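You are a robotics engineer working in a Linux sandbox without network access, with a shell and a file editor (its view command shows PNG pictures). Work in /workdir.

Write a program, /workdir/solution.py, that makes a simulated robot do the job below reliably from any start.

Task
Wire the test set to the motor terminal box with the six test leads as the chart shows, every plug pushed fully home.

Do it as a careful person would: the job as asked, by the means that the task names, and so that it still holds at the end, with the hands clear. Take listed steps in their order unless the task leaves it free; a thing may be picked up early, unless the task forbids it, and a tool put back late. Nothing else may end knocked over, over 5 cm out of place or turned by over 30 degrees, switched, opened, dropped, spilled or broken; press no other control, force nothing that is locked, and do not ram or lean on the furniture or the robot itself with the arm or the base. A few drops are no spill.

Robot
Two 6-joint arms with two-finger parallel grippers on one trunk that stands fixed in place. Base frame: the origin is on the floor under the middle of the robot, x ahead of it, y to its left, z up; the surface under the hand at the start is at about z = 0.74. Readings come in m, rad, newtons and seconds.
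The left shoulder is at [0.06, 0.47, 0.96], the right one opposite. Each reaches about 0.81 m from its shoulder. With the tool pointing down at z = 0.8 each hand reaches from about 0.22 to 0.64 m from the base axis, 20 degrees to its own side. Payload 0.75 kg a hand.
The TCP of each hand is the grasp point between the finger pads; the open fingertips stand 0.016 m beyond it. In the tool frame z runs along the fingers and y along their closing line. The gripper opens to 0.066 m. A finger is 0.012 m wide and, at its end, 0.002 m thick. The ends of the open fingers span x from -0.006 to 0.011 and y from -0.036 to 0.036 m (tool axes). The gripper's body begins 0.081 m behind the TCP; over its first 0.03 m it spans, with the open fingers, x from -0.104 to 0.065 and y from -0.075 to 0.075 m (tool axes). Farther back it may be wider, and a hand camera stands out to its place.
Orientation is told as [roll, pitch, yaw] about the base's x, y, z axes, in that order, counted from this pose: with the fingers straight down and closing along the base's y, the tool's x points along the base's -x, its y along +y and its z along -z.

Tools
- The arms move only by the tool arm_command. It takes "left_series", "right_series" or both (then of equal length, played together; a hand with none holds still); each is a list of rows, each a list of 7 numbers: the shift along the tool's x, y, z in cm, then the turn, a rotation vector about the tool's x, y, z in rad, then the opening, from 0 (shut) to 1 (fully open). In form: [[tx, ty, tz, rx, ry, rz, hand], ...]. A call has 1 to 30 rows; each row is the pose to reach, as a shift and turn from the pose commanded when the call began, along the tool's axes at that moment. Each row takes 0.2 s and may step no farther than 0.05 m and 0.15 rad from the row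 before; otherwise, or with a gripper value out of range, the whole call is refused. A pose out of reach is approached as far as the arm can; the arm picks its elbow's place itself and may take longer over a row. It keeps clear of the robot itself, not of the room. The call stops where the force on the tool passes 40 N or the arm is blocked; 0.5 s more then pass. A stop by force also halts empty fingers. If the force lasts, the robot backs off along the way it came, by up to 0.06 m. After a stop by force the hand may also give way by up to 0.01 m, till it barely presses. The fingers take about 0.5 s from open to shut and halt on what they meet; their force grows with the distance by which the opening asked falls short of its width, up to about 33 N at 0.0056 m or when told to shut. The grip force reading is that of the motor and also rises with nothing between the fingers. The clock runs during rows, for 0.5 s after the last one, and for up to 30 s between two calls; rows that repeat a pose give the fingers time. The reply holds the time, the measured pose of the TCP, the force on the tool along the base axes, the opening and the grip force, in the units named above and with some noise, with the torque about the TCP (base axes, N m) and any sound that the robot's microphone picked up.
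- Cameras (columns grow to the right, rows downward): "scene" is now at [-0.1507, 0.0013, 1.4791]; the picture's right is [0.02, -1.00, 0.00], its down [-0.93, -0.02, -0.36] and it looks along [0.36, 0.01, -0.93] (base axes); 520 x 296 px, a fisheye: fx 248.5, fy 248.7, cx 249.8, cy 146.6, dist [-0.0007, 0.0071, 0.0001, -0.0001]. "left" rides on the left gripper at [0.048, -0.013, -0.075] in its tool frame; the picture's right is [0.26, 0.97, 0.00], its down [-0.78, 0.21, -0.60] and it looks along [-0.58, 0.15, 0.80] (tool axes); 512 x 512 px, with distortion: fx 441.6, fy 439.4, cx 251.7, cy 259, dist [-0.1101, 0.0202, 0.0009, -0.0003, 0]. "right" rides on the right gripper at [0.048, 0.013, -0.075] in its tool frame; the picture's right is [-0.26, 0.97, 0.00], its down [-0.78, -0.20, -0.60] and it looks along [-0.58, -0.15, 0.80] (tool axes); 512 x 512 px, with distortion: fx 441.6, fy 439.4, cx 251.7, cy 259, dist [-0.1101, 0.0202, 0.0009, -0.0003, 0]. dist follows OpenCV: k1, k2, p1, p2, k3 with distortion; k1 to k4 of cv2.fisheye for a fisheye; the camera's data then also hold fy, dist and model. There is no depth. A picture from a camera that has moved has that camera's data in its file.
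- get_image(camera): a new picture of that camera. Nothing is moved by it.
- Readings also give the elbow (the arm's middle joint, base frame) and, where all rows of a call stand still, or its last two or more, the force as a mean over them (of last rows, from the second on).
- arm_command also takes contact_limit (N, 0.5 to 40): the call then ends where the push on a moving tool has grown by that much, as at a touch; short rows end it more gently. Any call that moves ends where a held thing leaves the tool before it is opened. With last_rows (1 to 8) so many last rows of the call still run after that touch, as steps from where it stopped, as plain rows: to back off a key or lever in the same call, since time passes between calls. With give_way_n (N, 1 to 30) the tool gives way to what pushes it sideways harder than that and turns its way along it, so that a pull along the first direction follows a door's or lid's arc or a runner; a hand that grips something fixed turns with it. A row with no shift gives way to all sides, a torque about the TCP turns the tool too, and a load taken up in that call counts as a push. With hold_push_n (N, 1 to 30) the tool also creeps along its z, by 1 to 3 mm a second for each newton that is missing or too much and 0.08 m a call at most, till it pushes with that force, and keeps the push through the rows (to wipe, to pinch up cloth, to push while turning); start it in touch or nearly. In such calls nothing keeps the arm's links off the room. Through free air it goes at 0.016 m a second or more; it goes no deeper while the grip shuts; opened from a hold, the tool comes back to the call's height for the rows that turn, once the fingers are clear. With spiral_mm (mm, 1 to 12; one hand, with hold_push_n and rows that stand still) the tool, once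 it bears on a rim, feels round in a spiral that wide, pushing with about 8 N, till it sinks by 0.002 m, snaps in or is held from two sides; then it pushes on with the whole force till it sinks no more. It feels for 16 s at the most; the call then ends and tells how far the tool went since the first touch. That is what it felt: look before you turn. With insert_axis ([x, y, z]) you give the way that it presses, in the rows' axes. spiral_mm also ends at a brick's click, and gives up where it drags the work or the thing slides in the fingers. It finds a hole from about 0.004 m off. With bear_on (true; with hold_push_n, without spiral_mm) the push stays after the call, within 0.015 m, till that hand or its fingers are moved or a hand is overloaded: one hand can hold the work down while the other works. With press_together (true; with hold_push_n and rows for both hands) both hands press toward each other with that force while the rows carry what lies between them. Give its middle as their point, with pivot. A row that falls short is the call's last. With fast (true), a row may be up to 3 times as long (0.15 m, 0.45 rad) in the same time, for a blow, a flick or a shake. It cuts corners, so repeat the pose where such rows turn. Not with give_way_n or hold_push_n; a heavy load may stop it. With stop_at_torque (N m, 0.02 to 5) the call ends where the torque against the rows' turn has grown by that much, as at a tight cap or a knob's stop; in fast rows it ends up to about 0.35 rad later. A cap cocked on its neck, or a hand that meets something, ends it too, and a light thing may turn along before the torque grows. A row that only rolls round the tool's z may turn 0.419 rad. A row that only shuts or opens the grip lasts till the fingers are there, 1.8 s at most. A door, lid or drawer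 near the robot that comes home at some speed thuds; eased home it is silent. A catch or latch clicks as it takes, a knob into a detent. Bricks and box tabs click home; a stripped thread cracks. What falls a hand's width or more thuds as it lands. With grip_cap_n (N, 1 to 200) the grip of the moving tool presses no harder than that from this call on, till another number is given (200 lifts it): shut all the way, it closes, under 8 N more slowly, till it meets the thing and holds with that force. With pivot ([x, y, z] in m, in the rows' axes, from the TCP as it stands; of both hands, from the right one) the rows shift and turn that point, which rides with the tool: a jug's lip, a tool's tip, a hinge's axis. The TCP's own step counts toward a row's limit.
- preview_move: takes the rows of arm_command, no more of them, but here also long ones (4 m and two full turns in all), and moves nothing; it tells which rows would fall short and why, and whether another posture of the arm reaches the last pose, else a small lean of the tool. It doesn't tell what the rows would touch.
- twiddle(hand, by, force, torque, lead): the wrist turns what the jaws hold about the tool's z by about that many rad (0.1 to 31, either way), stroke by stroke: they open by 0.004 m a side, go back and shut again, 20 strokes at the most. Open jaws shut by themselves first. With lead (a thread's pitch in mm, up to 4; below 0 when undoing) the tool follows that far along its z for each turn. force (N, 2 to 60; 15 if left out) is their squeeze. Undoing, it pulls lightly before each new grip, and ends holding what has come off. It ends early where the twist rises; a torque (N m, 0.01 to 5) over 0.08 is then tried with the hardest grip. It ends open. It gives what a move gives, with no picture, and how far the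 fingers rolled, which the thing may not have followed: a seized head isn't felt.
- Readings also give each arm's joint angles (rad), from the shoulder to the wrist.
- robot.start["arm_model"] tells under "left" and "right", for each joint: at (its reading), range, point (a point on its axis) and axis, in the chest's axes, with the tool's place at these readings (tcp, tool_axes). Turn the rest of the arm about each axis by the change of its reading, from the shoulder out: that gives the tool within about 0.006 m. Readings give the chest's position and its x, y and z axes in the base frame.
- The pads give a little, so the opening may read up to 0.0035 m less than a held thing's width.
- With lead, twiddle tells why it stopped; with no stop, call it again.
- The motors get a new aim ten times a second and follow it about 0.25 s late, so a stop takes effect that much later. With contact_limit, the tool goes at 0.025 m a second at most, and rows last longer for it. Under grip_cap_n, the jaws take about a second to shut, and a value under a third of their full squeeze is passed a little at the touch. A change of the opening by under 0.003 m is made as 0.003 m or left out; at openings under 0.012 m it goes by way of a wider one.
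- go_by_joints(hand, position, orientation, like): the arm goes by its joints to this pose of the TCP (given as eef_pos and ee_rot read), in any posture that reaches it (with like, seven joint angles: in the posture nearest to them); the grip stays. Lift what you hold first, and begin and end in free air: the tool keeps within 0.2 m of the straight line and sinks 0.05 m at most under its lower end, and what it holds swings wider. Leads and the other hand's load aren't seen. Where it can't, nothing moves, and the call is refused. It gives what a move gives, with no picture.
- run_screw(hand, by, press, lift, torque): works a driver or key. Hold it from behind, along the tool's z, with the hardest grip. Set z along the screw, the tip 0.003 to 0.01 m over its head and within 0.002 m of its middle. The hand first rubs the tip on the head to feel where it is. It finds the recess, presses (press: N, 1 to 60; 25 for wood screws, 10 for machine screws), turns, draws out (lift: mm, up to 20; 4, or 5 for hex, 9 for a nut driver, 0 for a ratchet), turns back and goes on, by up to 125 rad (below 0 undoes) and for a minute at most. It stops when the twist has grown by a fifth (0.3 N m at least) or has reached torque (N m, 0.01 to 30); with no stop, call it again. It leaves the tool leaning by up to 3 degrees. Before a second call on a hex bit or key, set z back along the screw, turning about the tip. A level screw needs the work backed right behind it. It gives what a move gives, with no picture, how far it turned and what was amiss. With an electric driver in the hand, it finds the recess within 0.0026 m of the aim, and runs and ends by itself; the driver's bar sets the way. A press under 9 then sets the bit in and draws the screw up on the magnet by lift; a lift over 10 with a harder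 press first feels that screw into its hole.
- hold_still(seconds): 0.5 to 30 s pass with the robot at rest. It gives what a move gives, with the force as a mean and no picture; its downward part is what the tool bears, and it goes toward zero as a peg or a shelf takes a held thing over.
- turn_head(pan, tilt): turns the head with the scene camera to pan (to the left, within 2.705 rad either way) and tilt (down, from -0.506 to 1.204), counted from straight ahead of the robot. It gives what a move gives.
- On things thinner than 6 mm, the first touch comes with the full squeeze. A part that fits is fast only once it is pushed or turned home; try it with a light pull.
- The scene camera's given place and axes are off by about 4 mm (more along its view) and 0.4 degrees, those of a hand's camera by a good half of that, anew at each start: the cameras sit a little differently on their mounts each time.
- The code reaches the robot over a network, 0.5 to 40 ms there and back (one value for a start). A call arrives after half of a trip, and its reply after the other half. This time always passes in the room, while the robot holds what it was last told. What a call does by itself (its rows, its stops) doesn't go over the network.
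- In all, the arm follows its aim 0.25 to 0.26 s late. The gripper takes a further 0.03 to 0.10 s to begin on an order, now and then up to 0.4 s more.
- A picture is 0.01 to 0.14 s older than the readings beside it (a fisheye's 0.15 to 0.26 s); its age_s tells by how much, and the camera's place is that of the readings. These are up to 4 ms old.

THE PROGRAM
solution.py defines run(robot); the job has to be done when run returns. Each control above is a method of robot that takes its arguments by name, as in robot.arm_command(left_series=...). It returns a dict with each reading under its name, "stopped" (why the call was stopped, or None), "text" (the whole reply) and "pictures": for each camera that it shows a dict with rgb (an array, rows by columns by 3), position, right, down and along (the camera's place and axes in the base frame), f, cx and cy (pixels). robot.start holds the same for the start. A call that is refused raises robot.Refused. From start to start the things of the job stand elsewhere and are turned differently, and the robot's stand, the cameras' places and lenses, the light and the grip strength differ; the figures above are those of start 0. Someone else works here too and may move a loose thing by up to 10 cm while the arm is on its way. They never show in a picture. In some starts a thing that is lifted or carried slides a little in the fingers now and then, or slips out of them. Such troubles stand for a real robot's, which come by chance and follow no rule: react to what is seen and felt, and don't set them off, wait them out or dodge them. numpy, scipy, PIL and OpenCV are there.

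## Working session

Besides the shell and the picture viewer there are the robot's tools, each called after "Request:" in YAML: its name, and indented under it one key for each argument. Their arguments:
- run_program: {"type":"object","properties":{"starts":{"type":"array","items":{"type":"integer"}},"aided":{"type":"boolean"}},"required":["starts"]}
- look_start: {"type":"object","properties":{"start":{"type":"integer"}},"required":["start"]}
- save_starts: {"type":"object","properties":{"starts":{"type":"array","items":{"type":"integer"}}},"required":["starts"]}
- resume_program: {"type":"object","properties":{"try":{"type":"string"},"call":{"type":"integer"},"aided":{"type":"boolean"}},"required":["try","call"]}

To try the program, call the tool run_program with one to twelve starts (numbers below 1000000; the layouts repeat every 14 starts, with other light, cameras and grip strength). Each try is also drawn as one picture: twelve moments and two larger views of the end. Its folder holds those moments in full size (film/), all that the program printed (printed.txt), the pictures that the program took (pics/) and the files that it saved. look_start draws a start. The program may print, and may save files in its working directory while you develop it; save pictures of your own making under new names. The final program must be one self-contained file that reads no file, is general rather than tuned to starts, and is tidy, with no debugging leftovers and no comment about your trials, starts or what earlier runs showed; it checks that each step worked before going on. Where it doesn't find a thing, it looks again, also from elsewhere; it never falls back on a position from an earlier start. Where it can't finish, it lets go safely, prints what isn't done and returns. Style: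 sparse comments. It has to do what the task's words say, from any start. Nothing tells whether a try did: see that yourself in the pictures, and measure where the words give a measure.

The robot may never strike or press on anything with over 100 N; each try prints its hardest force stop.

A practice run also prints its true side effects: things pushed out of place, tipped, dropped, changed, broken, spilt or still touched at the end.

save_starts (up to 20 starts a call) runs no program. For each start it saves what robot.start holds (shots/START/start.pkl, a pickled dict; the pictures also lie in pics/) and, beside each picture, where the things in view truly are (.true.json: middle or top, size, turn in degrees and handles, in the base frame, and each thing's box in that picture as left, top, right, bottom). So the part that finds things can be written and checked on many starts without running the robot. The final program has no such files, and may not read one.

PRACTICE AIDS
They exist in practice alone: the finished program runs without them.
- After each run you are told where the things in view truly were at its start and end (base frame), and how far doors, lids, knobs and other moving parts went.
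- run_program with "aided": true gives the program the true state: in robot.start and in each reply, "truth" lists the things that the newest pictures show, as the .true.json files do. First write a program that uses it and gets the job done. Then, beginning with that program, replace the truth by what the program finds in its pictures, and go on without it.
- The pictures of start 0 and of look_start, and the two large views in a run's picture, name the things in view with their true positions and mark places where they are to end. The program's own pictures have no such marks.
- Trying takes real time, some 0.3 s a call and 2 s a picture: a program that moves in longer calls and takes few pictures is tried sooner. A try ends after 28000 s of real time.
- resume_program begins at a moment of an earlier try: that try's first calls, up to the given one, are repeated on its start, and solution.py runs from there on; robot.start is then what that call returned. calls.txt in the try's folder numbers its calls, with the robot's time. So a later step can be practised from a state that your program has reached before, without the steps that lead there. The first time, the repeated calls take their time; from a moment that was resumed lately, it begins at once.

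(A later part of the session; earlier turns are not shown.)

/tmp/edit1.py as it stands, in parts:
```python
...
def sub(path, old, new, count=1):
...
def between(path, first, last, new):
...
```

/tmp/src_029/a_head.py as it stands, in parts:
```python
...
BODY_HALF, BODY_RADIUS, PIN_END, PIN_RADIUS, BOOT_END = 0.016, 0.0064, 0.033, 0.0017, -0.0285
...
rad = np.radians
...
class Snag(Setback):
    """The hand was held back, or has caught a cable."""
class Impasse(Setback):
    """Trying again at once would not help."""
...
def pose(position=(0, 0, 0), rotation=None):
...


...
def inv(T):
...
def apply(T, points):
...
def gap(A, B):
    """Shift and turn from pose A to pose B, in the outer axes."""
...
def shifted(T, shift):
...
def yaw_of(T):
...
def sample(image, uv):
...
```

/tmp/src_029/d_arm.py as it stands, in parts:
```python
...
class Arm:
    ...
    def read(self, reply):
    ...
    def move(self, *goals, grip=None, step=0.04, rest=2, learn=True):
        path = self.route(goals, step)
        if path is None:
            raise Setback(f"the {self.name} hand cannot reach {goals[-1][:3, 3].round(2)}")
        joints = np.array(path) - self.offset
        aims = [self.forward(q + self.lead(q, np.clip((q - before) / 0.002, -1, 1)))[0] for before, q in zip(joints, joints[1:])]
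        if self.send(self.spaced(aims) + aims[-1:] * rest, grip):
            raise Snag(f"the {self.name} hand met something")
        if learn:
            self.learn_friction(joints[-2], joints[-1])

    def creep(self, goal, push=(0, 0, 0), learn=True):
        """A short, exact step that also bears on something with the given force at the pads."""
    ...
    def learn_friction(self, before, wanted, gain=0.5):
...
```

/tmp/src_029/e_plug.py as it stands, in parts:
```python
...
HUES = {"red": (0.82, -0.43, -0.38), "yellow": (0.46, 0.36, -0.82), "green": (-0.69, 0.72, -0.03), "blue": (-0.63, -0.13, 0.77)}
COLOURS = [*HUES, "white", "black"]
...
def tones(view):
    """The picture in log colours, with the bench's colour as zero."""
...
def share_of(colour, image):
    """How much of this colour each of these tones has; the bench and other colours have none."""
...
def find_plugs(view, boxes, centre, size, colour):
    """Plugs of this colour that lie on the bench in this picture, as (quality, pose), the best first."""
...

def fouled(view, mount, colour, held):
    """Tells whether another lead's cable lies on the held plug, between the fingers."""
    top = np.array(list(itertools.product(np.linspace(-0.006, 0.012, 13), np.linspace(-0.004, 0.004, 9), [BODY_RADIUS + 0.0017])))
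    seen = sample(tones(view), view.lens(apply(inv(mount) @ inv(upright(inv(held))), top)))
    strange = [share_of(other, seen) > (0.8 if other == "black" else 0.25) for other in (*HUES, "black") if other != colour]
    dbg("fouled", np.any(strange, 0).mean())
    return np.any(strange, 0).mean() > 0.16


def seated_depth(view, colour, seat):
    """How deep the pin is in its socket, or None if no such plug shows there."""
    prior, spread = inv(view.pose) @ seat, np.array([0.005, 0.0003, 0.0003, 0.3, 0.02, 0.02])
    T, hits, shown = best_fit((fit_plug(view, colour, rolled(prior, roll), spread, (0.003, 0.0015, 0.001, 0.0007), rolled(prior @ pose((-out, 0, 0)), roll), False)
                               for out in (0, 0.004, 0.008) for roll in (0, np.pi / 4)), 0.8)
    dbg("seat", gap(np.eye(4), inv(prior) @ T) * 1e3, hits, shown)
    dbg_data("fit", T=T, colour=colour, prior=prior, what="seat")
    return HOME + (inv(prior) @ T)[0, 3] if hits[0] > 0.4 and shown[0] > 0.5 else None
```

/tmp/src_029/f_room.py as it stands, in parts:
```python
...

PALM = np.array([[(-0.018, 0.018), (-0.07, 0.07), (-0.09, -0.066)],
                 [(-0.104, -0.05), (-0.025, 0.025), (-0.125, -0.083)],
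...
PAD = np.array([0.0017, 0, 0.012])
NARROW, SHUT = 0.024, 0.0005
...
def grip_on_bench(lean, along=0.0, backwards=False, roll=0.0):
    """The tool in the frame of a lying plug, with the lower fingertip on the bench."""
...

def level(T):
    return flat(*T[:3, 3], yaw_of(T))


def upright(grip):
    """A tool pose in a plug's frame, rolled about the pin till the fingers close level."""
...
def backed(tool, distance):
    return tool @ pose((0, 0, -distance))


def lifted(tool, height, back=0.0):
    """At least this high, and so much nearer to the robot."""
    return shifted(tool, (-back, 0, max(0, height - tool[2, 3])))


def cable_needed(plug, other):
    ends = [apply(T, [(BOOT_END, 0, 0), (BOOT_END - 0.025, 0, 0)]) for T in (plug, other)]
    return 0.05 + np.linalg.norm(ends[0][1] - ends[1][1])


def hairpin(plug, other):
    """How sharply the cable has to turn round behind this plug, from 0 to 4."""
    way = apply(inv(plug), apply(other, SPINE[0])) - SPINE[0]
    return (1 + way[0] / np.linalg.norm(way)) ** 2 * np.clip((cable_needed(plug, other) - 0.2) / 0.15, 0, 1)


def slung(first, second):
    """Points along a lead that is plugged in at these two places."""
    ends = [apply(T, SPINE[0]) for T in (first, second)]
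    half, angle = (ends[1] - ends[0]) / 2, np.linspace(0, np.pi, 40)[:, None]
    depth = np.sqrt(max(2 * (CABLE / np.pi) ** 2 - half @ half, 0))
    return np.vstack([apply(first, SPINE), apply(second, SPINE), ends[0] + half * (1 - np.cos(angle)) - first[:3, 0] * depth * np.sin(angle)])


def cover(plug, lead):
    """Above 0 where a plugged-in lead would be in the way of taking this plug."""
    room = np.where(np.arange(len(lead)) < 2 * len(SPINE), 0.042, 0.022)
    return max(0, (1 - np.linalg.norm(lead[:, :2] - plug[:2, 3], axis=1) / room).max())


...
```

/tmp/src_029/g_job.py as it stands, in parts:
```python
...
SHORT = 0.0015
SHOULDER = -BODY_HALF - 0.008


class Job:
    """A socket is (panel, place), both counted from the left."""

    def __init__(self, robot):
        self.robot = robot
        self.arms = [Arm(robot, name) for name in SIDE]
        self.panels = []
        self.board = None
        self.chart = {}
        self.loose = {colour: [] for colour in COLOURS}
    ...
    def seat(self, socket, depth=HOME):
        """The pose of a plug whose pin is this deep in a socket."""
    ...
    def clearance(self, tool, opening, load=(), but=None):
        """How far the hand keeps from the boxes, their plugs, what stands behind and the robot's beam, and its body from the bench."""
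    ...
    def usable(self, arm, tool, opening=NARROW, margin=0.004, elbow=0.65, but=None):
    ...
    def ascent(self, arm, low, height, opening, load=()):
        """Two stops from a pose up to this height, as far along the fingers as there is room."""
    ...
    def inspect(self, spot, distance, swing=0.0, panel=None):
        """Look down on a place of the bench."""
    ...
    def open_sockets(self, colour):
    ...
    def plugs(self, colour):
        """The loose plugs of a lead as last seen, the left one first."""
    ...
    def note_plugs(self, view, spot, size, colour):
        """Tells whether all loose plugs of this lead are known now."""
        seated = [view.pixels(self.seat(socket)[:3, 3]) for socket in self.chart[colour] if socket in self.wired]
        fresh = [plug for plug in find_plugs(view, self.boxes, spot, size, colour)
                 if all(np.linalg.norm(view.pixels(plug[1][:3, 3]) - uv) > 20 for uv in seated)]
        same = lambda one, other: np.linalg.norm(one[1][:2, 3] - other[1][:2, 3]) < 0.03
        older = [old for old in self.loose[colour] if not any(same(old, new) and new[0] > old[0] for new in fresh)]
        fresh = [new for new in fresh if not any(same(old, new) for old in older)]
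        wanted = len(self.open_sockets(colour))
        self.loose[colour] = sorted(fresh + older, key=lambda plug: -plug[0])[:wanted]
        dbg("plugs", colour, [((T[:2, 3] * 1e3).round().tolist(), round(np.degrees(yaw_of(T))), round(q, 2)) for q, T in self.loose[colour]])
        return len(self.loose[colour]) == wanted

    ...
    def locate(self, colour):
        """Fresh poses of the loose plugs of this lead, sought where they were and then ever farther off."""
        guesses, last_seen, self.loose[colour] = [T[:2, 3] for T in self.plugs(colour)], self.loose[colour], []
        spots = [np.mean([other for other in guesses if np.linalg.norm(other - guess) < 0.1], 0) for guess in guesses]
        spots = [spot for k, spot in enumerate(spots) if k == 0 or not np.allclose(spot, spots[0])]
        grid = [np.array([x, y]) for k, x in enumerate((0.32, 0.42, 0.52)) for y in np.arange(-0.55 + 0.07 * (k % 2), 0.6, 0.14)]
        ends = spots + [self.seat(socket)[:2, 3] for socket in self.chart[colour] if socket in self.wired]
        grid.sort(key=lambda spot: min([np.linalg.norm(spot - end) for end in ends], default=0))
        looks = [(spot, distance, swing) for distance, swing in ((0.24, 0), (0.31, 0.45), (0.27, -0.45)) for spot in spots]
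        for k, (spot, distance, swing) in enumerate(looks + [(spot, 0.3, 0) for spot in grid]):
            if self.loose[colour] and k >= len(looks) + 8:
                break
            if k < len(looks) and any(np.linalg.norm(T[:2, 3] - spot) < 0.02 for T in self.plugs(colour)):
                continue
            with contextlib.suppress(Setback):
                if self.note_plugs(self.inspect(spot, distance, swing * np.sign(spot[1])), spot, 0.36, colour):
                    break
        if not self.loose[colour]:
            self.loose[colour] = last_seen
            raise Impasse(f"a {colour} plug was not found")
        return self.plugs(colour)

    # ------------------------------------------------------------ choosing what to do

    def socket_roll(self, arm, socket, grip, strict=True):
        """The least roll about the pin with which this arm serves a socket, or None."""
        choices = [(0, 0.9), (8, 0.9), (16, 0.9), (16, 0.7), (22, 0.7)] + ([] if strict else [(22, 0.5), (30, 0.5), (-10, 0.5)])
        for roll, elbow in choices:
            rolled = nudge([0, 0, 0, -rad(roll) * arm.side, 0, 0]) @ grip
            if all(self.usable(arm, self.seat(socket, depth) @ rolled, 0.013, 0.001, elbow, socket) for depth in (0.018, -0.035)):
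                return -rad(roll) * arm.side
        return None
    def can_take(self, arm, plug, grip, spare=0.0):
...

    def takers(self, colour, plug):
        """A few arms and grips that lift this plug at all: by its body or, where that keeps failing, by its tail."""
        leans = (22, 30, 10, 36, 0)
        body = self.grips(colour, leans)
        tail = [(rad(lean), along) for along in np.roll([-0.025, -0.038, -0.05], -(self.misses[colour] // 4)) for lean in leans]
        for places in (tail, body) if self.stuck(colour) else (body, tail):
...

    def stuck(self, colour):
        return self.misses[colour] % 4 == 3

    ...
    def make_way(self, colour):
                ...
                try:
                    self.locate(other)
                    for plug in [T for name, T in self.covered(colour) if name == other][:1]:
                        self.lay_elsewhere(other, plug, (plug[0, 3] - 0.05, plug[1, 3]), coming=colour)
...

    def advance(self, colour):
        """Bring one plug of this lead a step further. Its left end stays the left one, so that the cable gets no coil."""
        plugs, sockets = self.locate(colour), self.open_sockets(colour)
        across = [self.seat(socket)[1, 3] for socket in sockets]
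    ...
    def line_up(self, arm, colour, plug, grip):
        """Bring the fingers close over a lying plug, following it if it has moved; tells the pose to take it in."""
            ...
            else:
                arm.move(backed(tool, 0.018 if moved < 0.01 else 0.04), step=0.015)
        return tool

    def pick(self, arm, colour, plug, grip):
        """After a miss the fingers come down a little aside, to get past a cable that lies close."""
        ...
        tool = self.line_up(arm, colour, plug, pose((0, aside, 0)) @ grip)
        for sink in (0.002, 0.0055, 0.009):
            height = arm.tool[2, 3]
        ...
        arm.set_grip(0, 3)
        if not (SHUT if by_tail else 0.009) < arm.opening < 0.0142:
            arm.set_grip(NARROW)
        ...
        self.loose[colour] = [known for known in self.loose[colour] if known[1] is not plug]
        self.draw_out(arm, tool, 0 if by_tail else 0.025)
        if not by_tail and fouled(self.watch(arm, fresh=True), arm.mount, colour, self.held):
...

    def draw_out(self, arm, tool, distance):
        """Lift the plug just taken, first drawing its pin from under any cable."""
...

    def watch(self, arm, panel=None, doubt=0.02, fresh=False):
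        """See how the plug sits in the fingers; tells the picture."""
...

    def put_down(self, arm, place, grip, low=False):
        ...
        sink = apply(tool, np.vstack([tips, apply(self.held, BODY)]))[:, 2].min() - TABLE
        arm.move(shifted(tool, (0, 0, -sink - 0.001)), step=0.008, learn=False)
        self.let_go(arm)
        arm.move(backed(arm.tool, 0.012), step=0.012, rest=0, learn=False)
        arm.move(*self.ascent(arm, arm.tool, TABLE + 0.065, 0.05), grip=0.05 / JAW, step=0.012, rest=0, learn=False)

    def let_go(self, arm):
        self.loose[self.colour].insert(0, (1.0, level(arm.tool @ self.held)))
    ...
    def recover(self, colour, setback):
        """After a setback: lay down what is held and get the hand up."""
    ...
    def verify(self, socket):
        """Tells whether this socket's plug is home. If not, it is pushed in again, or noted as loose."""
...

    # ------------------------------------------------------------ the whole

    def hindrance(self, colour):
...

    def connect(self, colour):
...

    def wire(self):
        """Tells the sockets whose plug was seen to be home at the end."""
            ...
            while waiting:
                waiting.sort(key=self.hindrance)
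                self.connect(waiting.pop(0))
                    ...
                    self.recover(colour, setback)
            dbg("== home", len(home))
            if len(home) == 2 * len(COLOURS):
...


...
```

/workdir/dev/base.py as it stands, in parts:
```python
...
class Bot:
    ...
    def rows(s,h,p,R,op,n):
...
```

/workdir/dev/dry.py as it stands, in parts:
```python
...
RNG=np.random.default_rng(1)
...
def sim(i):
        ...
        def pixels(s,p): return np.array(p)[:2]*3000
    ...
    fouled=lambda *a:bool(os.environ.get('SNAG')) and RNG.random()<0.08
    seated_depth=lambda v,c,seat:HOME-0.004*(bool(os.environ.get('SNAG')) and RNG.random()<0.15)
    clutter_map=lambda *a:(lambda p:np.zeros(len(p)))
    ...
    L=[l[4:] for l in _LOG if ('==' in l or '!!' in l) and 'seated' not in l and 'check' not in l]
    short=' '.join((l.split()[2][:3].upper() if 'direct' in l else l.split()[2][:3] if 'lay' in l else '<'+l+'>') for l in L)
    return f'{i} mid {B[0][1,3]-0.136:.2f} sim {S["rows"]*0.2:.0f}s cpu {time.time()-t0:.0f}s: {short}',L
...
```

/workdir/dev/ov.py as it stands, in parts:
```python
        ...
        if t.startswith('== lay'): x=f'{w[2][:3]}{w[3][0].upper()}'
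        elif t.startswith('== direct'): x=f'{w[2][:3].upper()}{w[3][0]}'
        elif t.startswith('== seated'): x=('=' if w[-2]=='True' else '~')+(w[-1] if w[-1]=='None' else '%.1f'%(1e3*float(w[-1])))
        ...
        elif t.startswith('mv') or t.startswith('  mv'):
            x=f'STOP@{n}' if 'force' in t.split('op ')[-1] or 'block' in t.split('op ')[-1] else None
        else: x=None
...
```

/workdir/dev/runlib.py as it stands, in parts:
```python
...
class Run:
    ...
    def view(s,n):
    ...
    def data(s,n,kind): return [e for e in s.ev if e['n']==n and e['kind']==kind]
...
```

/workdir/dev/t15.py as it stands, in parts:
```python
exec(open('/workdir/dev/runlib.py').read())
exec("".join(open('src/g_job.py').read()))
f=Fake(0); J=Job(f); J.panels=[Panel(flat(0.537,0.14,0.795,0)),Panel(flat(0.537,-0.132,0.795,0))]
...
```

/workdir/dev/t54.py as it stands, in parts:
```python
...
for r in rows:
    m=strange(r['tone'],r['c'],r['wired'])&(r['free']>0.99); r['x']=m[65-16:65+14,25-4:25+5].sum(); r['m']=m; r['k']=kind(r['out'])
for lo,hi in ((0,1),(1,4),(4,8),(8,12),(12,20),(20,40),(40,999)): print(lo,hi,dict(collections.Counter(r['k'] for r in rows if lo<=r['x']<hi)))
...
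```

View /workdir/dev/v.png

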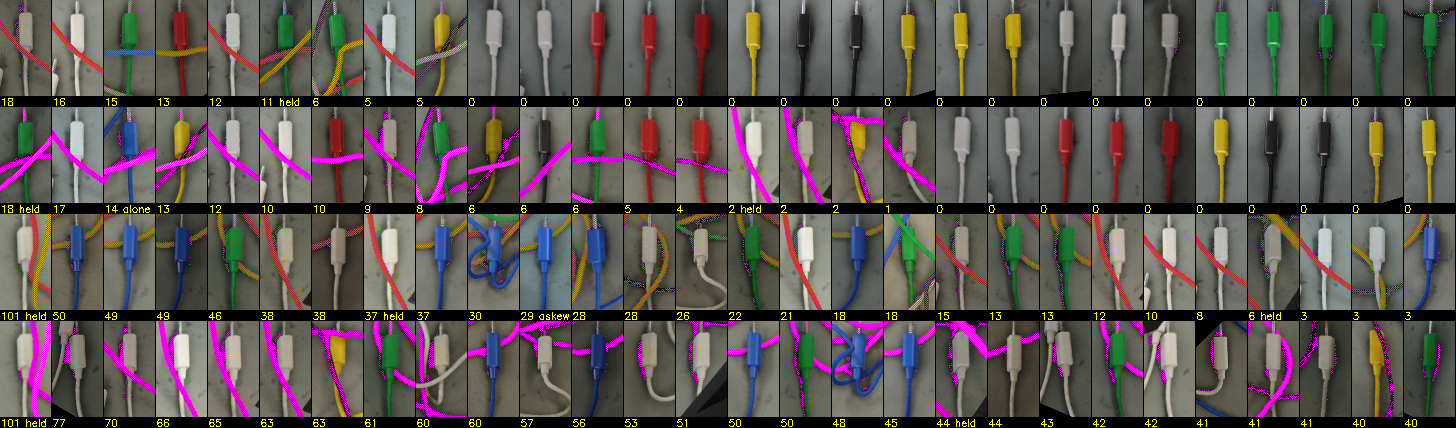

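```bash
cd /workdir && cat > /tmp/e30.py <<'E'
exec(open('/tmp/edit1.py').read())
G='src/g_job.py'; P='src/e_plug.py'; F='src/f_room.py'; A='src/d_arm.py'
sub(F,"(-0.07, 0.07), (-0.09, -0.066)","(-0.077, 0.077), (-0.09, -0.066)")

between(P,"def fouled(view, mount, colour, held):","def seated_depth(view, colour, seat):",'''def cable_share(view, colours, plug, ahead, aside, up=0.0):
    """How much of a patch, given in a plug's frame, shows one of these colours."""
    uv = view.pixels(apply(plug, list(itertools.product(np.arange(*ahead, 0.001), np.arange(-aside, aside + 1e-6, 0.001), [up]))))
    seen = sample(tones(view), uv)
    found = [share_of(colour, seen) > {"black": 0.8, "white": 0.2}.get(colour, 0.25) for colour in colours]
    return (np.any(found, 0) & (sample(view.free, uv) > 0.99)).mean()


def seated_depth(view, colour, seat):''')
E
cat /tmp/edit1.py; grep -n "fouled" src/*.py dev/dry.py; grep -n "self.loose" src/g_job.py
```

```text
import re
def sub(path, old, new, count=1):
    s=open(path).read()
    assert s.count(old)==count, (path, old[:60], s.count(old))
    open(path,'w').write(s.replace(old,new))
def between(path, first, last, new):
    s=open(path).read()
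    a=s.index(first); b=s.index(last,a)
    open(path,'w').write(s[:a]+new+s[b:])
src/e_plug.py:265:def fouled(view, mount, colour, held):
src/e_plug.py:270:    dbg("fouled", np.any(strange, 0).mean())
src/g_job.py:438:        if not by_tail and fouled(self.watch(arm, fresh=True), arm.mount, colour, self.held):
dev/dry.py:21:    global fouled,find_plugs,refit_lying,fit_held,seated_depth,clutter_map
dev/dry.py:59:    fouled=lambda *a:bool(os.environ.get('SNAG')) and RNG.random()<0.08
17:        self.loose = {colour: [] for colour in COLOURS}
216:        return sorted((T for _, T in self.loose[colour]), key=lambda T: -T[1, 3])
224:        older = [old for old in self.loose[colour] if not any(same(old, new) and new[0] > old[0] for new in fresh)]
227:        self.loose[colour] = sorted(fresh + older, key=lambda plug: -plug[0])[:wanted]
228:        dbg("plugs", colour, [((T[:2, 3] * 1e3).round().tolist(), round(np.degrees(yaw_of(T))), round(q, 2)) for q, T in self.loose[colour]])
229:        return len(self.loose[colour]) == wanted
240:        guesses, last_seen, self.loose[colour] = [T[:2, 3] for T in self.plugs(colour)], self.loose[colour], []
248:            if self.loose[colour] and k >= len(looks) + 8:
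255:        if not self.loose[colour]:
256:            self.loose[colour] = last_seen
326:                cost += 10 * max(0, 0.04 - (y - other[1, 3]) * np.sign(plug[1, 3] - other[1, 3])) * (len(self.loose[colour]) > 1)
436:        self.loose[colour] = [known for known in self.loose[colour] if known[1] is not plug]
471:        self.loose[self.colour].insert(0, (1.0, level(arm.tool @ self.held)))
661:                self.loose[colour].insert(0, (1.0, level(self.seat(socket, -0.02))))
```

```bash
cd /workdir && cat dev/runlib.py | head -60; cat dev/lib.py | head -40; grep -n "def dbg" -A12 dev/build.py | head -80
```

```text
exec(open('/workdir/dev/lib.py').read())
class Run:
    def __init__(s,name):
        s.dir=sorted(glob.glob(f'/workdir/runs/{name}*'))[0]; s.ev=pickle.load(open(s.dir+'/ev.pkl','rb'))
        files=[f for f in sorted(glob.glob(s.dir+'/pics/*.png'),key=lambda f:int(os.path.basename(f).split('_')[0])) if 'scene' not in f and not os.path.basename(f).startswith('000')]
        s.vev=[e for e in s.ev if e['kind']=='view']; s.files={e['n']:f for e,f in zip(s.vev,files)}; s.vev={e['n']:e for e in s.vev}
        if len(files)!=len(s.vev): print('mismatch',len(files),len(s.vev))
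    def view(s,n):
        e=s.vev[n]; v=View(load(s.files[n])); v.pose=e.get('final',e['pose']); v.mount=e['mount']; v.opening=e['opening']; hide_fingers(v,e['mount'],e['opening']); return v
    def data(s,n,kind): return [e for e in s.ev if e['n']==n and e['kind']==kind]

def show(name,ns,cols=4,sc=0.8,box=None,gamma=0.7):
    R=Run(name) if isinstance(name,str) else name; out=[]
    for n in ns:
        v=R.view(n); im=cv2.resize(255*(v.rgb/255)**gamma,None,fx=sc,fy=sc,interpolation=cv2.INTER_CUBIC if sc>1 else cv2.INTER_AREA)
        for d in R.data(n,'fit')[-1:]: draw(v,d['T'],im,(0,255,0) if d.get('colour')!='green' else (255,0,255),sc)
        im=im[::-1,::-1]
        if box: im=im[int(box[1]*sc):int(box[3]*sc),int(box[0]*sc):int(box[2]*sc)]
        im=np.ascontiguousarray(im.clip(0,255).astype(np.uint8)); cv2.putText(im,str(n),(5,20),0,0.7,(255,0,255),2); out.append(im)
    save(tile(out,cols))

_view=Run.view
def _patched(s,n):
    v=_view(s,n)
    if s.dir.endswith('014_start12') and v.mount[1,3]<0 and n>16:
        v.old=v.mount; v.mount=pickle.load(open('/tmp/mounts.pkl','rb'))[('014_start12',0)]; hide_fingers(v,v.mount,v.opening)
    return v
Run.view=_patched
import glob, json, pickle, os
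os.chdir('/workdir')
for _f in sorted(glob.glob('src/*.py'))+['dev/dbg.py']: exec(compile(open(_f).read(),_f,'exec'))
np.set_printoptions(suppress=True,precision=4,linewidth=200)
def load(f):
    d=json.load(open(f[:-4]+'.json')); d['rgb']=cv2.imread(f)[...,::-1].copy(); return d
class Fake:
    def __init__(s,i): s.start=pickle.load(open(f'shots/{i}/start.pkl','rb'))
def save(im,f='dev/v.png'): cv2.imwrite(f,np.clip(im,0,255).astype(np.uint8)[...,::-1])
def tile(ims,cols):
    H=max(i.shape[0] for i in ims);W=max(i.shape[1] for i in ims)
    ims=[np.pad(i,((0,H-i.shape[0]),(0,W-i.shape[1]),(0,0))) for i in ims]
    while len(ims)%cols: ims.append(np.zeros_like(ims[0]))
    return np.vstack([np.hstack(ims[i:i+cols]) for i in range(0,len(ims),cols)])
def draw(v,T,im=None,col=(255,0,255),sc=1):
    im=v.rgb.copy() if im is None else im
    p,n,k=plug_outline(v,T)
    for u in (v.lens(apply(T,p))+0.5)*sc-0.5:
        x,y=u.round().astype(int)
        if 0<=x<im.shape[1] and 0<=y<im.shape[0]: im[y:y+2,x:x+2]=col
    return im
def crop(v,T,half=60,sc=3,col=(255,0,255)):
    im=cv2.resize(v.rgb,None,fx=sc,fy=sc,interpolation=cv2.INTER_CUBIC); draw(v,T,im,col,sc)
    x,y=(v.lens(T[:3,3])*sc).astype(int); h=half*sc
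    return np.pad(im,((h,h),(h,h),(0,0)))[y:y+2*h,x:x+2*h][::-1,::-1]
```

```bash
cd /workdir && cat > dev/t56.py <<'E'
exec(open('/workdir/dev/runlib.py').read())
import re,collections
from multiprocessing import Pool
cv2.setNumThreads(1)
def dbg(*a): pass
def cable_share(view, colours, plug, ahead, aside, up=0.0, free=True):
    uv = view.pixels(apply(plug, list(itertools.product(np.arange(*ahead, 0.001), np.arange(-aside, aside + 1e-6, 0.001), [up]))))
    seen = sample(tones(view), uv)
    found = [share_of(colour, seen) > {"black": 0.8, "white": 0.2}.get(colour, 0.25) for colour in colours]
    return (np.any(found, 0) & ((sample(view.free, uv) > 0.99)|(not free))).mean()
def one(d):
    R=Run(d[5:]); rows=[]; cur=None; wired=set()
    for l in open(d+'/log.txt'):
        if m:=re.match(r'\[(\d+)\] fouled (\S+)',l):
            n=int(m[1]); v=R.view(n); f=R.data(n,'fit')[-1]; held=v.mount@f['T']; c=f['colour']
            plug=v.pose@inv(v.mount)@inv(upright(inv(held))); cs=[o for o in (*HUES,'black') if o!=c]
            cur=dict(run=d[5:],n=n,c=c,old=float(m[2]),a=cable_share(v,cs,plug,(-0.006,0.0125),0.004,0.0081),b=cable_share(v,cs,plug,(-0.016,0.0125),0.004,0.0081),
               w=cable_share(v,[o for o in wired if o!=c and o!='white'] or ['red' if c!='red' else 'blue'],plug,(-0.016,0.0125),0.004,0.0081),out='')
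            rows.append(cur)
        elif m:=re.match(r'\[(\d+)\] == seated (\w+)',l): cur=None; wired.add(m[2])
        elif re.match(r'\[(\d+)\] == ',l): cur=None
        elif (m:=re.match(r'\[(\d+)\] !! setback (.*)',l)) and cur: cur['out']=m[2][:22]; cur=None
    return rows
with Pool(2) as p: rows=sum(p.map(one,sorted(glob.glob('runs/02[389]_*'))),[])
print(len(rows))
for r in sorted(rows,key=lambda r:-max(r['b'],r['old']))[:32]: print(r['run'],r['n'],r['c'],*(f"{r[k]:.2f}" for k in ('old','a','b','w')),r['out'])
print([ (r['run'],r['n'],round(r['b'],2)) for r in rows if 'met' in r['out']])
E
python dev/t56.py
```

```text
825
023_start65 691 green 0.35 0.36 0.26 0.01 another cable came up 
029_start246 688 green 0.14 0.12 0.23 0.23 the right hand met som
029_start223 462 white 0.22 0.22 0.14 0.14 another cable came up 
028_start103 557 yellow 0.20 0.20 0.16 0.16 another cable came up 
029_start223 512 green 0.18 0.15 0.10 0.10 another cable came up 
029_start222 208 red 0.16 0.15 0.15 0.15 another cable came up 
023_start55 305 yellow 0.09 0.09 0.06 0.00 
029_start223 430 white 0.00 0.00 0.08 0.08 the left hand met some
023_start61 340 white 0.08 0.08 0.05 0.00 
029_start223 387 yellow 0.08 0.07 0.05 0.05 
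023_start69 297 yellow 0.07 0.06 0.04 0.00 
028_start228 224 yellow 0.06 0.05 0.03 0.00 
023_start60 484 white 0.05 0.05 0.03 0.03 the white plug sits as
023_start62 516 white 0.05 0.01 0.01 0.01 
023_start65 363 yellow 0.05 0.05 0.03 0.00 
028_start228 618 white 0.05 0.06 0.04 0.04 
029_start215 369 white 0.05 0.05 0.03 0.00 
028_start228 413 green 0.04 0.03 0.02 0.02 
029_start210 540 white 0.04 0.00 0.00 0.00 
029_start222 552 yellow 0.04 0.04 0.03 0.03 
023_start55 452 green 0.00 0.00 0.04 0.04 the right hand met som
028_start103 364 white 0.03 0.03 0.02 0.00 
028_start228 572 white 0.03 0.03 0.02 0.02 
029_start246 76 red 0.03 0.02 0.02 0.02 
023_start58 362 yellow 0.03 0.02 0.02 0.02 
023_start60 581 white 0.03 0.02 0.02 0.02 
023_start61 425 yellow 0.03 0.02 0.02 0.02 
023_start66 446 white 0.03 0.00 0.00 0.00 
028_start232 644 green 0.03 0.02 0.01 0.01 
029_start205 754 green 0.03 0.02 0.02 0.02 
029_start209 293 yellow 0.03 0.02 0.02 0.00 
029_start213 376 white 0.03 0.02 0.02 0.00 
[('023_start55', 452, np.float64(0.04)), ('023_start65', 953, np.float64(0.0)), ('029_start209', 448, np.float64(0.0)), ('029_start222', 229, np.float64(0.0)), ('029_start223', 430, np.float64(0.08)), ('029_start246', 688, np.float64(0.23))]
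```

```bash
cd /workdir && sed -e "s/strange(r\['tone'\],r\['c'\],r\['wired'\])/strange(r['tone'],r['c'],[o for o in COLOURS if o!=r['c']])/" dev/t54.py > dev/t57.py && python dev/t57.py
```

```text
0 1 {'': 1339, 'held': 15, 'askew': 9, 'alone': 11, 'moved': 4, 'other': 3, 'cable': 3, 'down': 2, 'lost': 1}
1 4 {'': 8}
4 8 {'lost': 1, 'held': 1}
8 12 {'held': 2}
12 20 {'down': 1, 'alone': 1, 'cable': 1}
20 40 {'lost': 1, 'held': 3, '': 1, 'alone': 1}
40 999 {'held': 2, '': 1, 'cable': 1, 'alone': 1, 'down': 1}
23 32
```

View /workdir/dev/v.png

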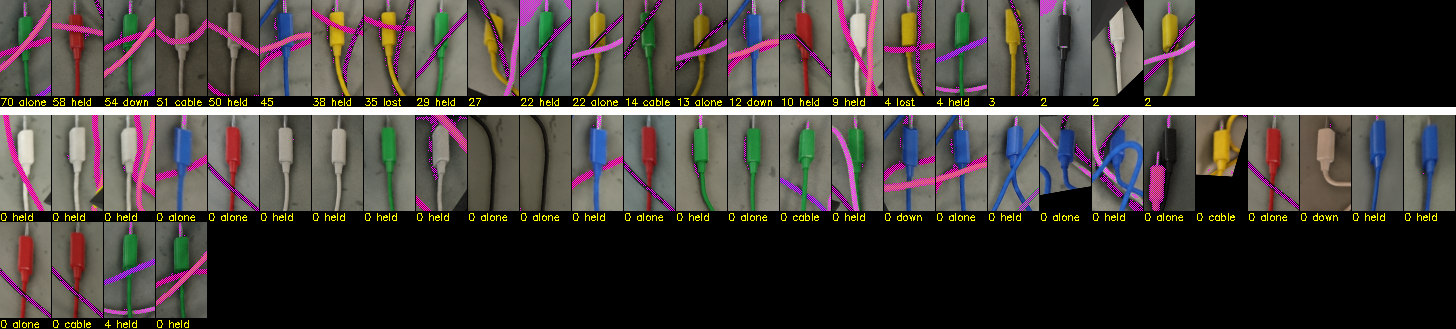

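```bash
cd /workdir && cat > /tmp/e30.py <<'E'
exec(open('/tmp/edit1.py').read())
G='src/g_job.py'; P='src/e_plug.py'; F='src/f_room.py'; A='src/d_arm.py'
sub(F,"(-0.07, 0.07), (-0.09, -0.066)","(-0.077, 0.077), (-0.09, -0.066)")

between(P,"def fouled(view, mount, colour, held):","def seated_depth(view, colour, seat):",'''def cable_share(view, but, plug, ahead, aside, up=0.0):
    """How much of a patch, given in a plug's frame, has the colour of a lead other than these."""
    patch = itertools.product(np.arange(*ahead, 0.001), np.arange(-aside, aside + 1e-6, 0.001), [up])
    uv = view.pixels(apply(plug, list(patch)))
    seen = sample(tones(view), uv)
    found = [share_of(colour, seen) > {"black": 0.8, "white": 0.2}.get(colour, 0.25) for colour in COLOURS if colour not in but]
    return (np.any(found, 0) & (sample(view.free, uv) > 0.99)).mean()


def buried(view, colour, plug):
    """Tells from a view from above whether a cable runs across a lying plug."""
    return cable_share(view, [colour], plug, (-BODY_HALF, 0.0135), 0.004) > 0.013


def fouled(view, mount, colour, held):
    """Tells whether a cable lies on the held plug. White is left out, since glints look like it."""
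    plug = view.pose @ inv(mount) @ inv(upright(inv(held)))
    dbg("fouled", cable_share(view, [colour, "white"], plug, (-BODY_HALF, 0.0125), 0.004, BODY_RADIUS + 0.0017))
    return cable_share(view, [colour, "white"], plug, (-BODY_HALF, 0.0125), 0.004, BODY_RADIUS + 0.0017) > 0.075


''')

sub(G,'''"""A socket is (panel, place), both counted from the left."""''','''"""A socket is (panel, place), both counted from the left. A loose plug is (quality, pose, the view that showed it)."""''')
sub(G,"return sorted((T for _, T in self.loose[colour]), key=lambda T: -T[1, 3])","return sorted((T for _, T, _ in self.loose[colour]), key=lambda T: -T[1, 3])")
sub(G,'''        fresh = [plug for plug in find_plugs(view, self.boxes, spot, size, colour)
                 if all(np.linalg.norm(view.pixels(plug[1][:3, 3]) - uv) > 20 for uv in seated)]''','''        fresh = [(quality, T, view) for quality, T in find_plugs(view, self.boxes, spot, size, colour)
                 if all(np.linalg.norm(view.pixels(T[:3, 3]) - uv) > 20 for uv in seated)]''')
sub(G,"for q, T in self.loose[colour]])","for q, T, _ in self.loose[colour]])")
sub(G,"self.loose[self.colour].insert(0, (1.0, level(arm.tool @ self.held)))","self.loose[self.colour].insert(0, (1.0, level(arm.tool @ self.held), None))")
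sub(G,"self.loose[colour].insert(0, (1.0, level(self.seat(socket, -0.02))))","self.loose[colour].insert(0, (1.0, level(self.seat(socket, -0.02)), None))")
sub(G,'''            raise Impasse(f"a {colour} plug was not found")
        return self.plugs(colour)
''','''            raise Impasse(f"a {colour} plug was not found")

    def uncover(self, colour):
        """Fresh poses of this lead's loose plugs, which are first drawn from under any cable."""
        self.locate(colour)
        for _ in range(2 if self.misses[colour] % 4 < 2 else 0):
            under = [(T, view) for _, T, view in self.loose[colour] if buried(view, colour, T)]
            if not under or not self.pull_free(colour, *under[0]):
                break
            self.locate(colour)
        return self.plugs(colour)
''')
sub(G,'''        """Fresh poses of the loose plugs of this lead, sought where they were and then ever farther off."""''','''        """Seek the loose plugs of this lead where they were, and then ever farther off."""''')
sub(G,"                    self.locate(other)\n","                    self.uncover(other)\n")
sub(G,"plugs, sockets = self.locate(colour), self.open_sockets(colour)","plugs, sockets = self.uncover(colour), self.open_sockets(colour)")
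between(G,"    def takers(self, colour, plug):","    def stuck(self, colour):",'''    def ways_to_take(self, plug, places):
        """Arms and grips that take a lying plug at these leans and places along it."""
        grips = (grip_on_bench(lean, along, backwards, rad(roll))
                 for roll in (0, 15, -15, 28, -28) for backwards in (False, True) for lean, along in places)
        return ((arm, grip) for grip in grips for arm in sorted(self.arms, key=lambda arm: -arm.side * plug[1, 3]) if self.can_take(arm, plug, grip))

    def takers(self, colour, plug):
        """A few arms and grips that lift this plug at all: by its body or, where that keeps failing, by its tail."""
        body = self.grips(colour, LEANS)
        tail = [(rad(lean), along) for along in np.roll([-0.025, -0.038, -0.05], -(self.misses[colour] // 4)) for lean in LEANS]
        for places in (tail, body) if self.stuck(colour) else (body, tail):
            ways = list(itertools.islice(self.ways_to_take(plug, places), 8))
            if ways:
                return ways
        raise Impasse(f"the {colour} plug is out of reach")

''')
sub(G,"SHOULDER = -BODY_HALF - 0.008\n","SHOULDER = -BODY_HALF - 0.008\nLEANS = (22, 30, 10, 36, 0)\n")
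sub(G,'''            else:
                arm.move(backed(tool, 0.018 if moved < 0.01 else 0.04), step=0.015)
        return tool
''','''            else:
                over = backed(tool, 0.018 if moved < 0.01 else 0.04)
                arm.move(over, step=0.015)
                if np.linalg.norm(gap(arm.tool, over)[:3]) > 0.012:
                    raise Snag(f"the {arm.name} hand met something over the {colour} plug")
        return tool
''')
between(G,"    def pick(self, arm, colour, plug, grip):","        for sink in (0.002, 0.0055, 0.009):",'''    def seize(self, arm, colour, plug, grip):
        """Close the fingers on a lying plug. After a miss they come down a little aside, to get past a cable that lies close."""
        aside = (0, 0.0035, -0.0035, 0)[self.misses[colour] % 4]
        tool = self.line_up(arm, colour, plug, pose((0, aside, 0)) @ grip)
''')
sub(G,"if not (SHUT if by_tail else 0.009) < arm.opening < 0.0142:","if not (SHUT if by_tail(grip) else 0.009) < arm.opening < 0.0142:")
between(G,"        self.draw_out(arm, tool, 0 if by_tail else 0.025)","    def watch(self, arm",'''        return tool

    def pick(self, arm, colour, plug, grip):
        """Lift a plug, first drawing its pin from under any cable."""
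        tool = self.seize(arm, colour, plug, grip)
        low = backed(tool, 0.008)
        drawn = shifted(low, -0.025 * self.origin[:3, 0])
        if by_tail(grip) or not self.usable(arm, drawn, arm.opening, min(0.01, self.clearance(low, arm.opening) - 0.002), 0.55):
            drawn = low
        arm.move(low, drawn, backed(drawn, 0.007), self.ascent(arm, drawn, tool[2, 3] + 0.045, arm.opening)[1], step=0.012)
        if not by_tail(grip) and fouled(self.watch(arm, fresh=True), arm.mount, colour, self.held):
            raise Snag(f"another cable came up with the {colour} plug")

    def pull_free(self, colour, plug, view):
        """Draw a plug by its tail, low over the bench, from under a cable; tells whether there was a way."""
        def cables(first, last, aside):
            return round(40 * cable_share(view, [colour], plug, (first, last), aside))

        places = sorted((-0.026, -0.034, -0.042, -0.05), key=lambda along: cables(along - 0.01, along + 0.008, 0.014))
        far = min((0.04, 0.05, 0.03, 0.06), key=lambda far: cables(-0.02 - far, 0.02 - far, 0.006))
        for along in places[self.misses[colour] % 2:]:
            for arm, grip in self.ways_to_take(plug, [(rad(lean), along) for lean in LEANS]):
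                if self.can_take(arm, plug @ pose((-far, 0, 0)), grip):
                    dbg("== pull", colour, arm.name, plug[:2, 3], round(np.degrees(yaw_of(plug))), along, far)
                    tool = self.seize(arm, colour, plug, grip)
                    drawn = shifted(tool, -far * self.origin[:3, 0])
                    arm.move(backed(tool, 0.008), backed(drawn, 0.008), drawn, step=0.012, learn=False)
                    self.leave(arm)
                    return True
        return False

''')
sub(G,'''        arm.move(shifted(tool, (0, 0, -sink - 0.001)), step=0.008, learn=False)
        self.let_go(arm)
''','''        arm.move(shifted(tool, (0, 0, -sink - 0.001)), step=0.008, learn=False)
        self.leave(arm)

    def leave(self, arm):
        self.let_go(arm)
''')
sub(F,"def level(T):",'''def by_tail(grip):
    return apply(grip, PAD)[0] < -BODY_HALF


def level(T):''')
sub(G,'''    # ------------------------------------------------------------ the whole
''','''    def confirm(self, socket):
        colour = self.wired[socket]
        try:
            return self.verify(socket)
        except Setback as setback:
            self.recover(colour, setback)
            return False

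    # ------------------------------------------------------------ the whole
''')
sub(G,'''    def wire(self):''','''    def review(self):
        """Plug in again what has been pulled out, before more leads can cover it."""
        wired = dict(self.wired)
        for k in sorted({socket[0] for socket in wired}):
            with contextlib.suppress(Setback):
                view = self.inspect(apply(self.panels[k].pose, (-0.015, 0, 0)), 0.33, 0, self.panels[k])
                for socket, colour in wired.items():
                    if socket[0] == k and seated_depth(view, colour, self.seat(socket)) is None:
                        self.confirm(socket)
        for colour in sorted({colour for socket, colour in wired.items() if socket not in self.wired}):
            self.connect(colour)

    def wire(self):''')
between(G,"                waiting.sort(key=self.hindrance)","            dbg(\"== home\"",'''                self.review()
                waiting.sort(key=self.hindrance)
                self.connect(waiting.pop(0))
            home = [socket for socket in sorted(self.wired) if self.confirm(socket)]
''')
sub(A,'''        if learn:
            self.learn_friction(joints[-2], joints[-1])
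''','''        if learn:
            dbg("miss", round(1e3 * np.linalg.norm(gap(self.tool, goals[-1])[:3])))
            self.learn_friction(joints[-2], joints[-1])
''')
E
python /tmp/e30.py && python - <<'E'
exec(open('/tmp/edit1.py').read())
D='/workdir/dev/dry.py'
sub(D,"global fouled,","global buried,cable_share,fouled,")
sub(D,"    seated_depth=lambda","    buried=lambda *a:bool(os.environ.get('SNAG')) and RNG.random()<0.05\n    cable_share=lambda *a:RNG.random()*0.1\n    seated_depth=lambda")
sub(D,"l.split()[2][:3] if 'lay' in l else","l.split()[2][:3] if 'lay' in l else 'pull' if 'pull' in l else")
O='/workdir/dev/ov.py'
sub(O,"        elif t.startswith('== direct')","        elif t.startswith('== pull'): x=f'[{n} PULL {w[2][:3]}]'\n        elif t.startswith('== direct')")
sub(O,"x=f'STOP@{n}' if 'force' in t.split('op ')[-1] or 'block' in t.split('op ')[-1] else None","x=f'STOP@{n}' if 'passed its' in t or 'hand on some' in t else None")
E
python dev/build.py dev && time python dev/dry.py | cut -c1-250
```

```text
2001 lines
0 mid 0.00 sim 949s cpu 15s: red yel BLA BLA whi whi RED RED yel YEL YEL whi WHI WHI gre gre GRE GRE blu blu BLU BLU <== home 12>
1 mid -0.00 sim 914s cpu 15s: whi bla RED RED yel BLA BLA yel YEL YEL whi WHI WHI gre gre GRE GRE blu BLU blu BLU <== home 12>
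2 mid -0.00 sim 989s cpu 23s: whi whi RED RED yel BLA BLA yel YEL YEL whi WHI WHI blu blu BLU blu BLU gre gre gre GRE gre GRE <== home 12>
3 mid -0.05 sim 906s cpu 15s: bla RED red RED yel BLA BLA whi WHI WHI yel YEL YEL blu blu BLU BLU gre gre GRE GRE <== home 12>
4 mid -0.10 sim 993s cpu 36s: YEL yel YEL gre gre BLA BLA GRE GRE red RED RED whi whi whi whi WHI whi WHI blu blu blu BLU blu BLU <== home 12>
5 mid 0.00 sim 817s cpu 10s: RED RED yel BLA BLA yel whi WHI WHI yel YEL YEL blu BLU BLU gre GRE GRE <== home 12>
6 mid 0.00 sim 850s cpu 13s: red BLA BLA RED red RED whi WHI WHI yel YEL YEL gre gre GRE GRE blu BLU BLU <== home 12>
7 mid -0.05 sim 944s cpu 17s: whi RED RED yel BLA BLA yel YEL YEL whi whi WHI WHI blu blu BLU BLU gre gre GRE gre GRE <== home 12>
8 mid -0.05 sim 786s cpu 11s: bla RED RED BLA BLA WHI WHI yel YEL YEL blu BLU BLU gre GRE GRE <!! setback the green plug sits askew in the fingers> GRE <== home 12>
9 mid -0.09 sim 921s cpu 12s: yel whi whi RED RED yel gre BLA BLA yel YEL YEL gre whi WHI WHI gre GRE GRE blu BLU BLU <== home 12>
10 mid 0.05 sim 991s cpu 16s: red yel BLA BLA whi RED RED whi yel YEL YEL whi WHI WHI gre gre GRE GRE blu blu BLU blu BLU <== home 12>
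11 mid 0.00 sim 941s cpu 20s: whi RED RED yel YEL YEL BLA BLA blu BLU BLU whi whi WHI WHI gre gre gre gre GRE gre GRE <== home 12>
12 mid 0.00 sim 908s cpu 19s: BLA BLA whi RED RED whi WHI WHI yel YEL YEL blu blu BLU BLU gre gre gre GRE gre GRE <== home 12>
13 mid 0.11 sim 880s cpu 13s: yel gre BLA BLA whi gre GRE GRE whi yel YEL YEL whi RED RED whi WHI WHI blu BLU BLU <== home 12>
real	2m15.270s
user	4m4.789s
sys	0m0.177s
```

```bash
cd /workdir && time SNAG=1 python dev/dry.py | sed 's/<!! setback/</g; s/another cable came up with the/cable/g' | awk '{print substr($0,1,330) " ... " substr($0,length($0)-20)}'; python /tmp/lint.py 2>&1 | tail -5
```

```text
0 mid 0.00 sim 1219s cpu 18s: pull red yel BLA < cable black plug> BLA BLA whi whi RED RED yel < cable yellow plug> yel < injected> yel YEL YEL < cable yellow plug> YEL whi WHI WHI gre gre GRE GRE blu < injected> blu blu BLU < injected> BLU blu BLU < injected> <== home 11> <== home 12> ... home 11> <== home 12>
1 mid -0.00 sim 1100s cpu 18s: whi bla < injected> bla RED RED yel BLA < injected> BLA < injected> BLA BLA yel YEL YEL whi WHI < injected> WHI WHI gre gre GRE GRE pull blu BLU < cable blue plug> BLU blu BLU < injected> <== home 10> <== home 12> ... home 10> <== home 12>
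2 mid -0.00 sim 1160s cpu 23s: whi whi RED RED yel BLA BLA yel < cable yellow plug> yel YEL YEL whi < injected> whi WHI WHI < injected> WHI blu blu BLU blu BLU gre gre gre < injected> GRE < cable green plug> GRE gre GRE <== home 12> ...  gre GRE <== home 12>
3 mid -0.05 sim 1291s cpu 19s: bla RED red < cable red plug> RED yel BLA < injected> BLA BLA whi WHI WHI yel YEL < cable yellow plug> YEL YEL blu blu BLU < cable blue plug> pull BLU blu BLU gre gre pull GRE GRE <== home 11> <== home 11> <== home 12> ... home 11> <== home 12>
4 mid -0.10 sim 1110s cpu 43s: YEL yel YEL gre gre BLA BLA GRE GRE red RED RED whi whi < injected> whi < injected> whi whi whi pull whi WHI whi WHI blu blu blu BLU blu BLU < injected> BLU < cable blue plug> BLU <== home 12> ... lug> BLU <== home 12>
5 mid 0.00 sim 1090s cpu 14s: RED RED yel BLA BLA yel whi < injected> pull < injected> WHI < injected> whi WHI WHI < injected> WHI pull yel < cable yellow plug> yel YEL YEL < injected> YEL blu BLU BLU pull gre GRE < injected> GRE GRE <== home 11> < injected> < injected> <== home 10> <== home 12> ... home 10> <== home 12>
6 mid 0.00 sim 1003s cpu 14s: red BLA BLA < injected> RED red < injected> RED whi WHI WHI yel YEL YEL gre gre < injected> gre GRE GRE pull blu BLU BLU <== home 11> <== home 11> <== home 12> ... home 11> <== home 12>
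7 mid -0.05 sim 1185s cpu 18s: whi RED RED yel BLA BLA yel YEL < injected> YEL YEL whi whi WHI WHI < cable white plug> WHI blu < injected> blu BLU BLU gre gre GRE < cable green plug> pull GRE gre GRE <== home 10> < injected> <== home 11> <== home 12> ... home 11> <== home 12>
8 mid -0.05 sim 816s cpu 11s: bla RED RED BLA BLA WHI WHI yel YEL YEL blu BLU BLU gre GRE < injected> GRE GRE < the green plug sits askew in the fingers> GRE <== home 12> ... ers> GRE <== home 12>
9 mid -0.09 sim 1642s cpu 26s: yel whi whi RED RED yel gre < injected> pull BLA BLA yel < cable yellow plug> yel < injected> yel YEL < injected> YEL YEL whi WHI WHI pull < injected> gre < injected> gre gre < cable green plug> GRE <!! taut green 0.0264> <!! taut green 0.03839> <!! taut green 0.04361> <!! taut green 0.04826> <!! t ... 0.06122> <!! taut gre
10 mid 0.05 sim 1300s cpu 22s: red < cable red plug> yel BLA BLA whi RED RED whi pull yel YEL YEL whi WHI < cable white plug> WHI WHI gre gre GRE pull pull gre GRE blu blu BLU blu < injected> blu BLU < injected> <== home 11> <== home 10> <== home 12> ... home 10> <== home 12>
11 mid 0.00 sim 1269s cpu 28s: whi RED RED yel YEL YEL BLA < injected> BLA < cable black plug> BLA pull BLA blu BLU BLU whi whi pull WHI WHI < injected> WHI gre gre gre gre GRE gre GRE < injected> <== home 10> < injected> < injected> <== home 10> < injected> <== home 11> <== home 11> ... home 11> <== home 11>
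12 mid 0.00 sim 1197s cpu 24s: pull BLA BLA < injected> BLA < injected> BLA whi RED RED whi WHI WHI yel pull YEL YEL blu blu BLU BLU gre gre < injected> gre GRE gre GRE < injected> GRE <== home 11> <== home 11> <== home 11> < injected> <== home 11> ... njected> <== home 11>
13 mid 0.11 sim 1153s cpu 19s: yel gre BLA BLA whi gre < injected> gre GRE GRE < injected> GRE whi < injected> yel YEL YEL whi RED RED whi WHI WHI blu BLU BLU <== home 11> <== home 11> <== home 11> < injected> <== home 10> ... njected> <== home 10>
unread attr truth 1981
unread attr truth 1988
longest [(199, 1972), (193, 1977), (184, 1975), (169, 1238), (164, 398), (163, 1069)] 22
[(325, 'dbg("box", score, T[:3, 3], np.degrees(yaw_of(T)))'), (392, 'dbg("learn", hit, np.median(miss), shown)'), (448, 'dbg("track", k, len(marks), share, stray, gap(prior, T) * 1e3)'), (485, 'dbg("chart", best[0], best[1] is not None and best[1][:3, 3])'), (517, 'dbg("rows", best[0])'), (548, 'dbg("match", totals[-1], totals[-1][0] - totals[-2][0], table[range(6), totals[-1][1]])'), (662, 'dbg_view(self, view)'), (697, 'dbg_move(self, reply)'), (737, 'dbg("miss", round(1e3 * np.linalg.norm(gap(self.tool, goals[-1])[:3])))'), (749, 'dbg("creep", (q - before) * 1e3, (q - self.q) * 1e3)'), (959, 'dbg("cand", colour, T[:3, 3], np.degrees(yaw_of(T)), best[r, c])'), (984, 'dbg("refit", *best[1:], rate(best))'), (985, 'dbg_data("fit", T=best[0], colour=colour, guess=guess, what="lying")'), (1040, 'dbg("held", gap(np.eye(4), inv(held) @ mount @ best[0]) * 1e3, *best[1:], rates.round(2).tolist())'), (1041, 'dbg_data("fit", T=best[0], colour=colour, prior=inv(mount) @ held, what="held", fresh=fresh)'), (1062, 'dbg("fouled", cable_share(view, [colour, "white"], plug, (-BODY_HALF, 0.0125), 0.004, BODY_RADIUS + 0.0017))'), (1071, 'dbg("seat",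 gap(np.eye(4), inv(prior) @ T) * 1e3, hits, shown)'), (1072, 'dbg_data("fit", T=T, colour=colour, prior=prior, what="seat")'), (1333, 'dbg("mount", arm.name, quality, gap(arm.mount, mount) * 1e3)'), (1359, 'dbg("panels", rough.ravel(), x, [[k for k, _ in found] for _, found in seen], residuals(x))'), (1375, 'dbg("== chart", self.chart)'), (1410, 'dbg("plugs", colour, [((T[:2, 3] * 1e3).round().tolist(), round(np.degrees(yaw_of(T))), round(q, 2)) for q, T, _ in self.loose[colour]])'), (1533, 'dbg("== lay", colour, arm.name, plug[:2, 3], round(np.degrees(yaw_of(plug))), "to", place[:2, 3], round(np.degrees(yaw_of(place))), best[0])'), (1573, 'dbg("== direct", colour, arm.name, plug[:2, 3], round(np.degrees(yaw_of(plug))), socket)'), (1598, 'dbg("hover", plug[:3, 3] * 1e3, np.degrees(yaw_of(plug)), moved)'), (1621, 'dbg("landed", gap(tool, arm.tool)[:3] * 1e3)'), (1656, 'dbg("== pull", colour, arm.name, plug[:2, 3], round(np.degrees(yaw_of(plug))), along, far)'), (1708, 'dbg("!! setback", setback)'), (1741, 'dbg("tip", tip * 1e3, arm.force, view.anchor is panel)'), (1791, 'dbg("push", force, (inv(seat) @ arm.tool @ self.held)[0, 3] * 1e3, arm.force)'), (1812, 'dbg("comb", apply(inv(mouth), arm.tool[:3, 3] + tip) * 1e3, arm.force)'), (1826, 'dbg("== seated", self.colour, socket, socket in self.snapped, depth)'), (1865, 'dbg("== check", self.wired[socket], socket, np.array(depths) * 1e3)'), (1938, 'dbg("== home", len(home))'), (1950, 'print(f"Not done: the {colour} lead is not fully home at both ends.")'), (1952, 'print(f"Not done: {setback}.")'), (1964, 'def dbg(*a):'), (1966, 'if globals().get("ECHO"): print(s)'), (1970, 'def dbg_view(arm, view):'), (1973, 'def dbg_move(arm, r):'), (1977, 'dbg("  mv", arm.name, arm.tool[:3, 3] * 1e3, "q", arm.q.round(2).tolist(), "lag", (arm.aim[:3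, 3] - arm.reading[:3, 3]) * 1e3, "F", arm.force, "op", arm.opening, r["stopped"] or "", *extra)'), (1978, 'def dbg_data(kind, **kw):'), (1981, 'def __init__(s, r): s._r = r; s.start = r.start; s.Refused = r.Refused; s.truth = r.start.get("truth")'), (1988, 'if r.get("truth"): s.truth = r["truth"]; _EV.append(dict(kind="truth", n=_N[0], truth=r["truth"]))'), (1991, 'def dbg_save():'), (1992, 'dbg("== time", round(_tm.time() - _T0), {k: round(v) for k, v in _T.items()})'), (1994, 'open("log.txt", "w").write("\\n".join(_LOG) + "\\n"); _pk.dump(_EV, open("ev.pkl", "wb"))'), (2000, 'except Exception: dbg(traceback.format_exc()); print(traceback.format_exc()[-900:])'), (2001, 'finally: dbg_save()')]
real	2m50.107s
user	5m12.179s
sys	0m1.740s
```

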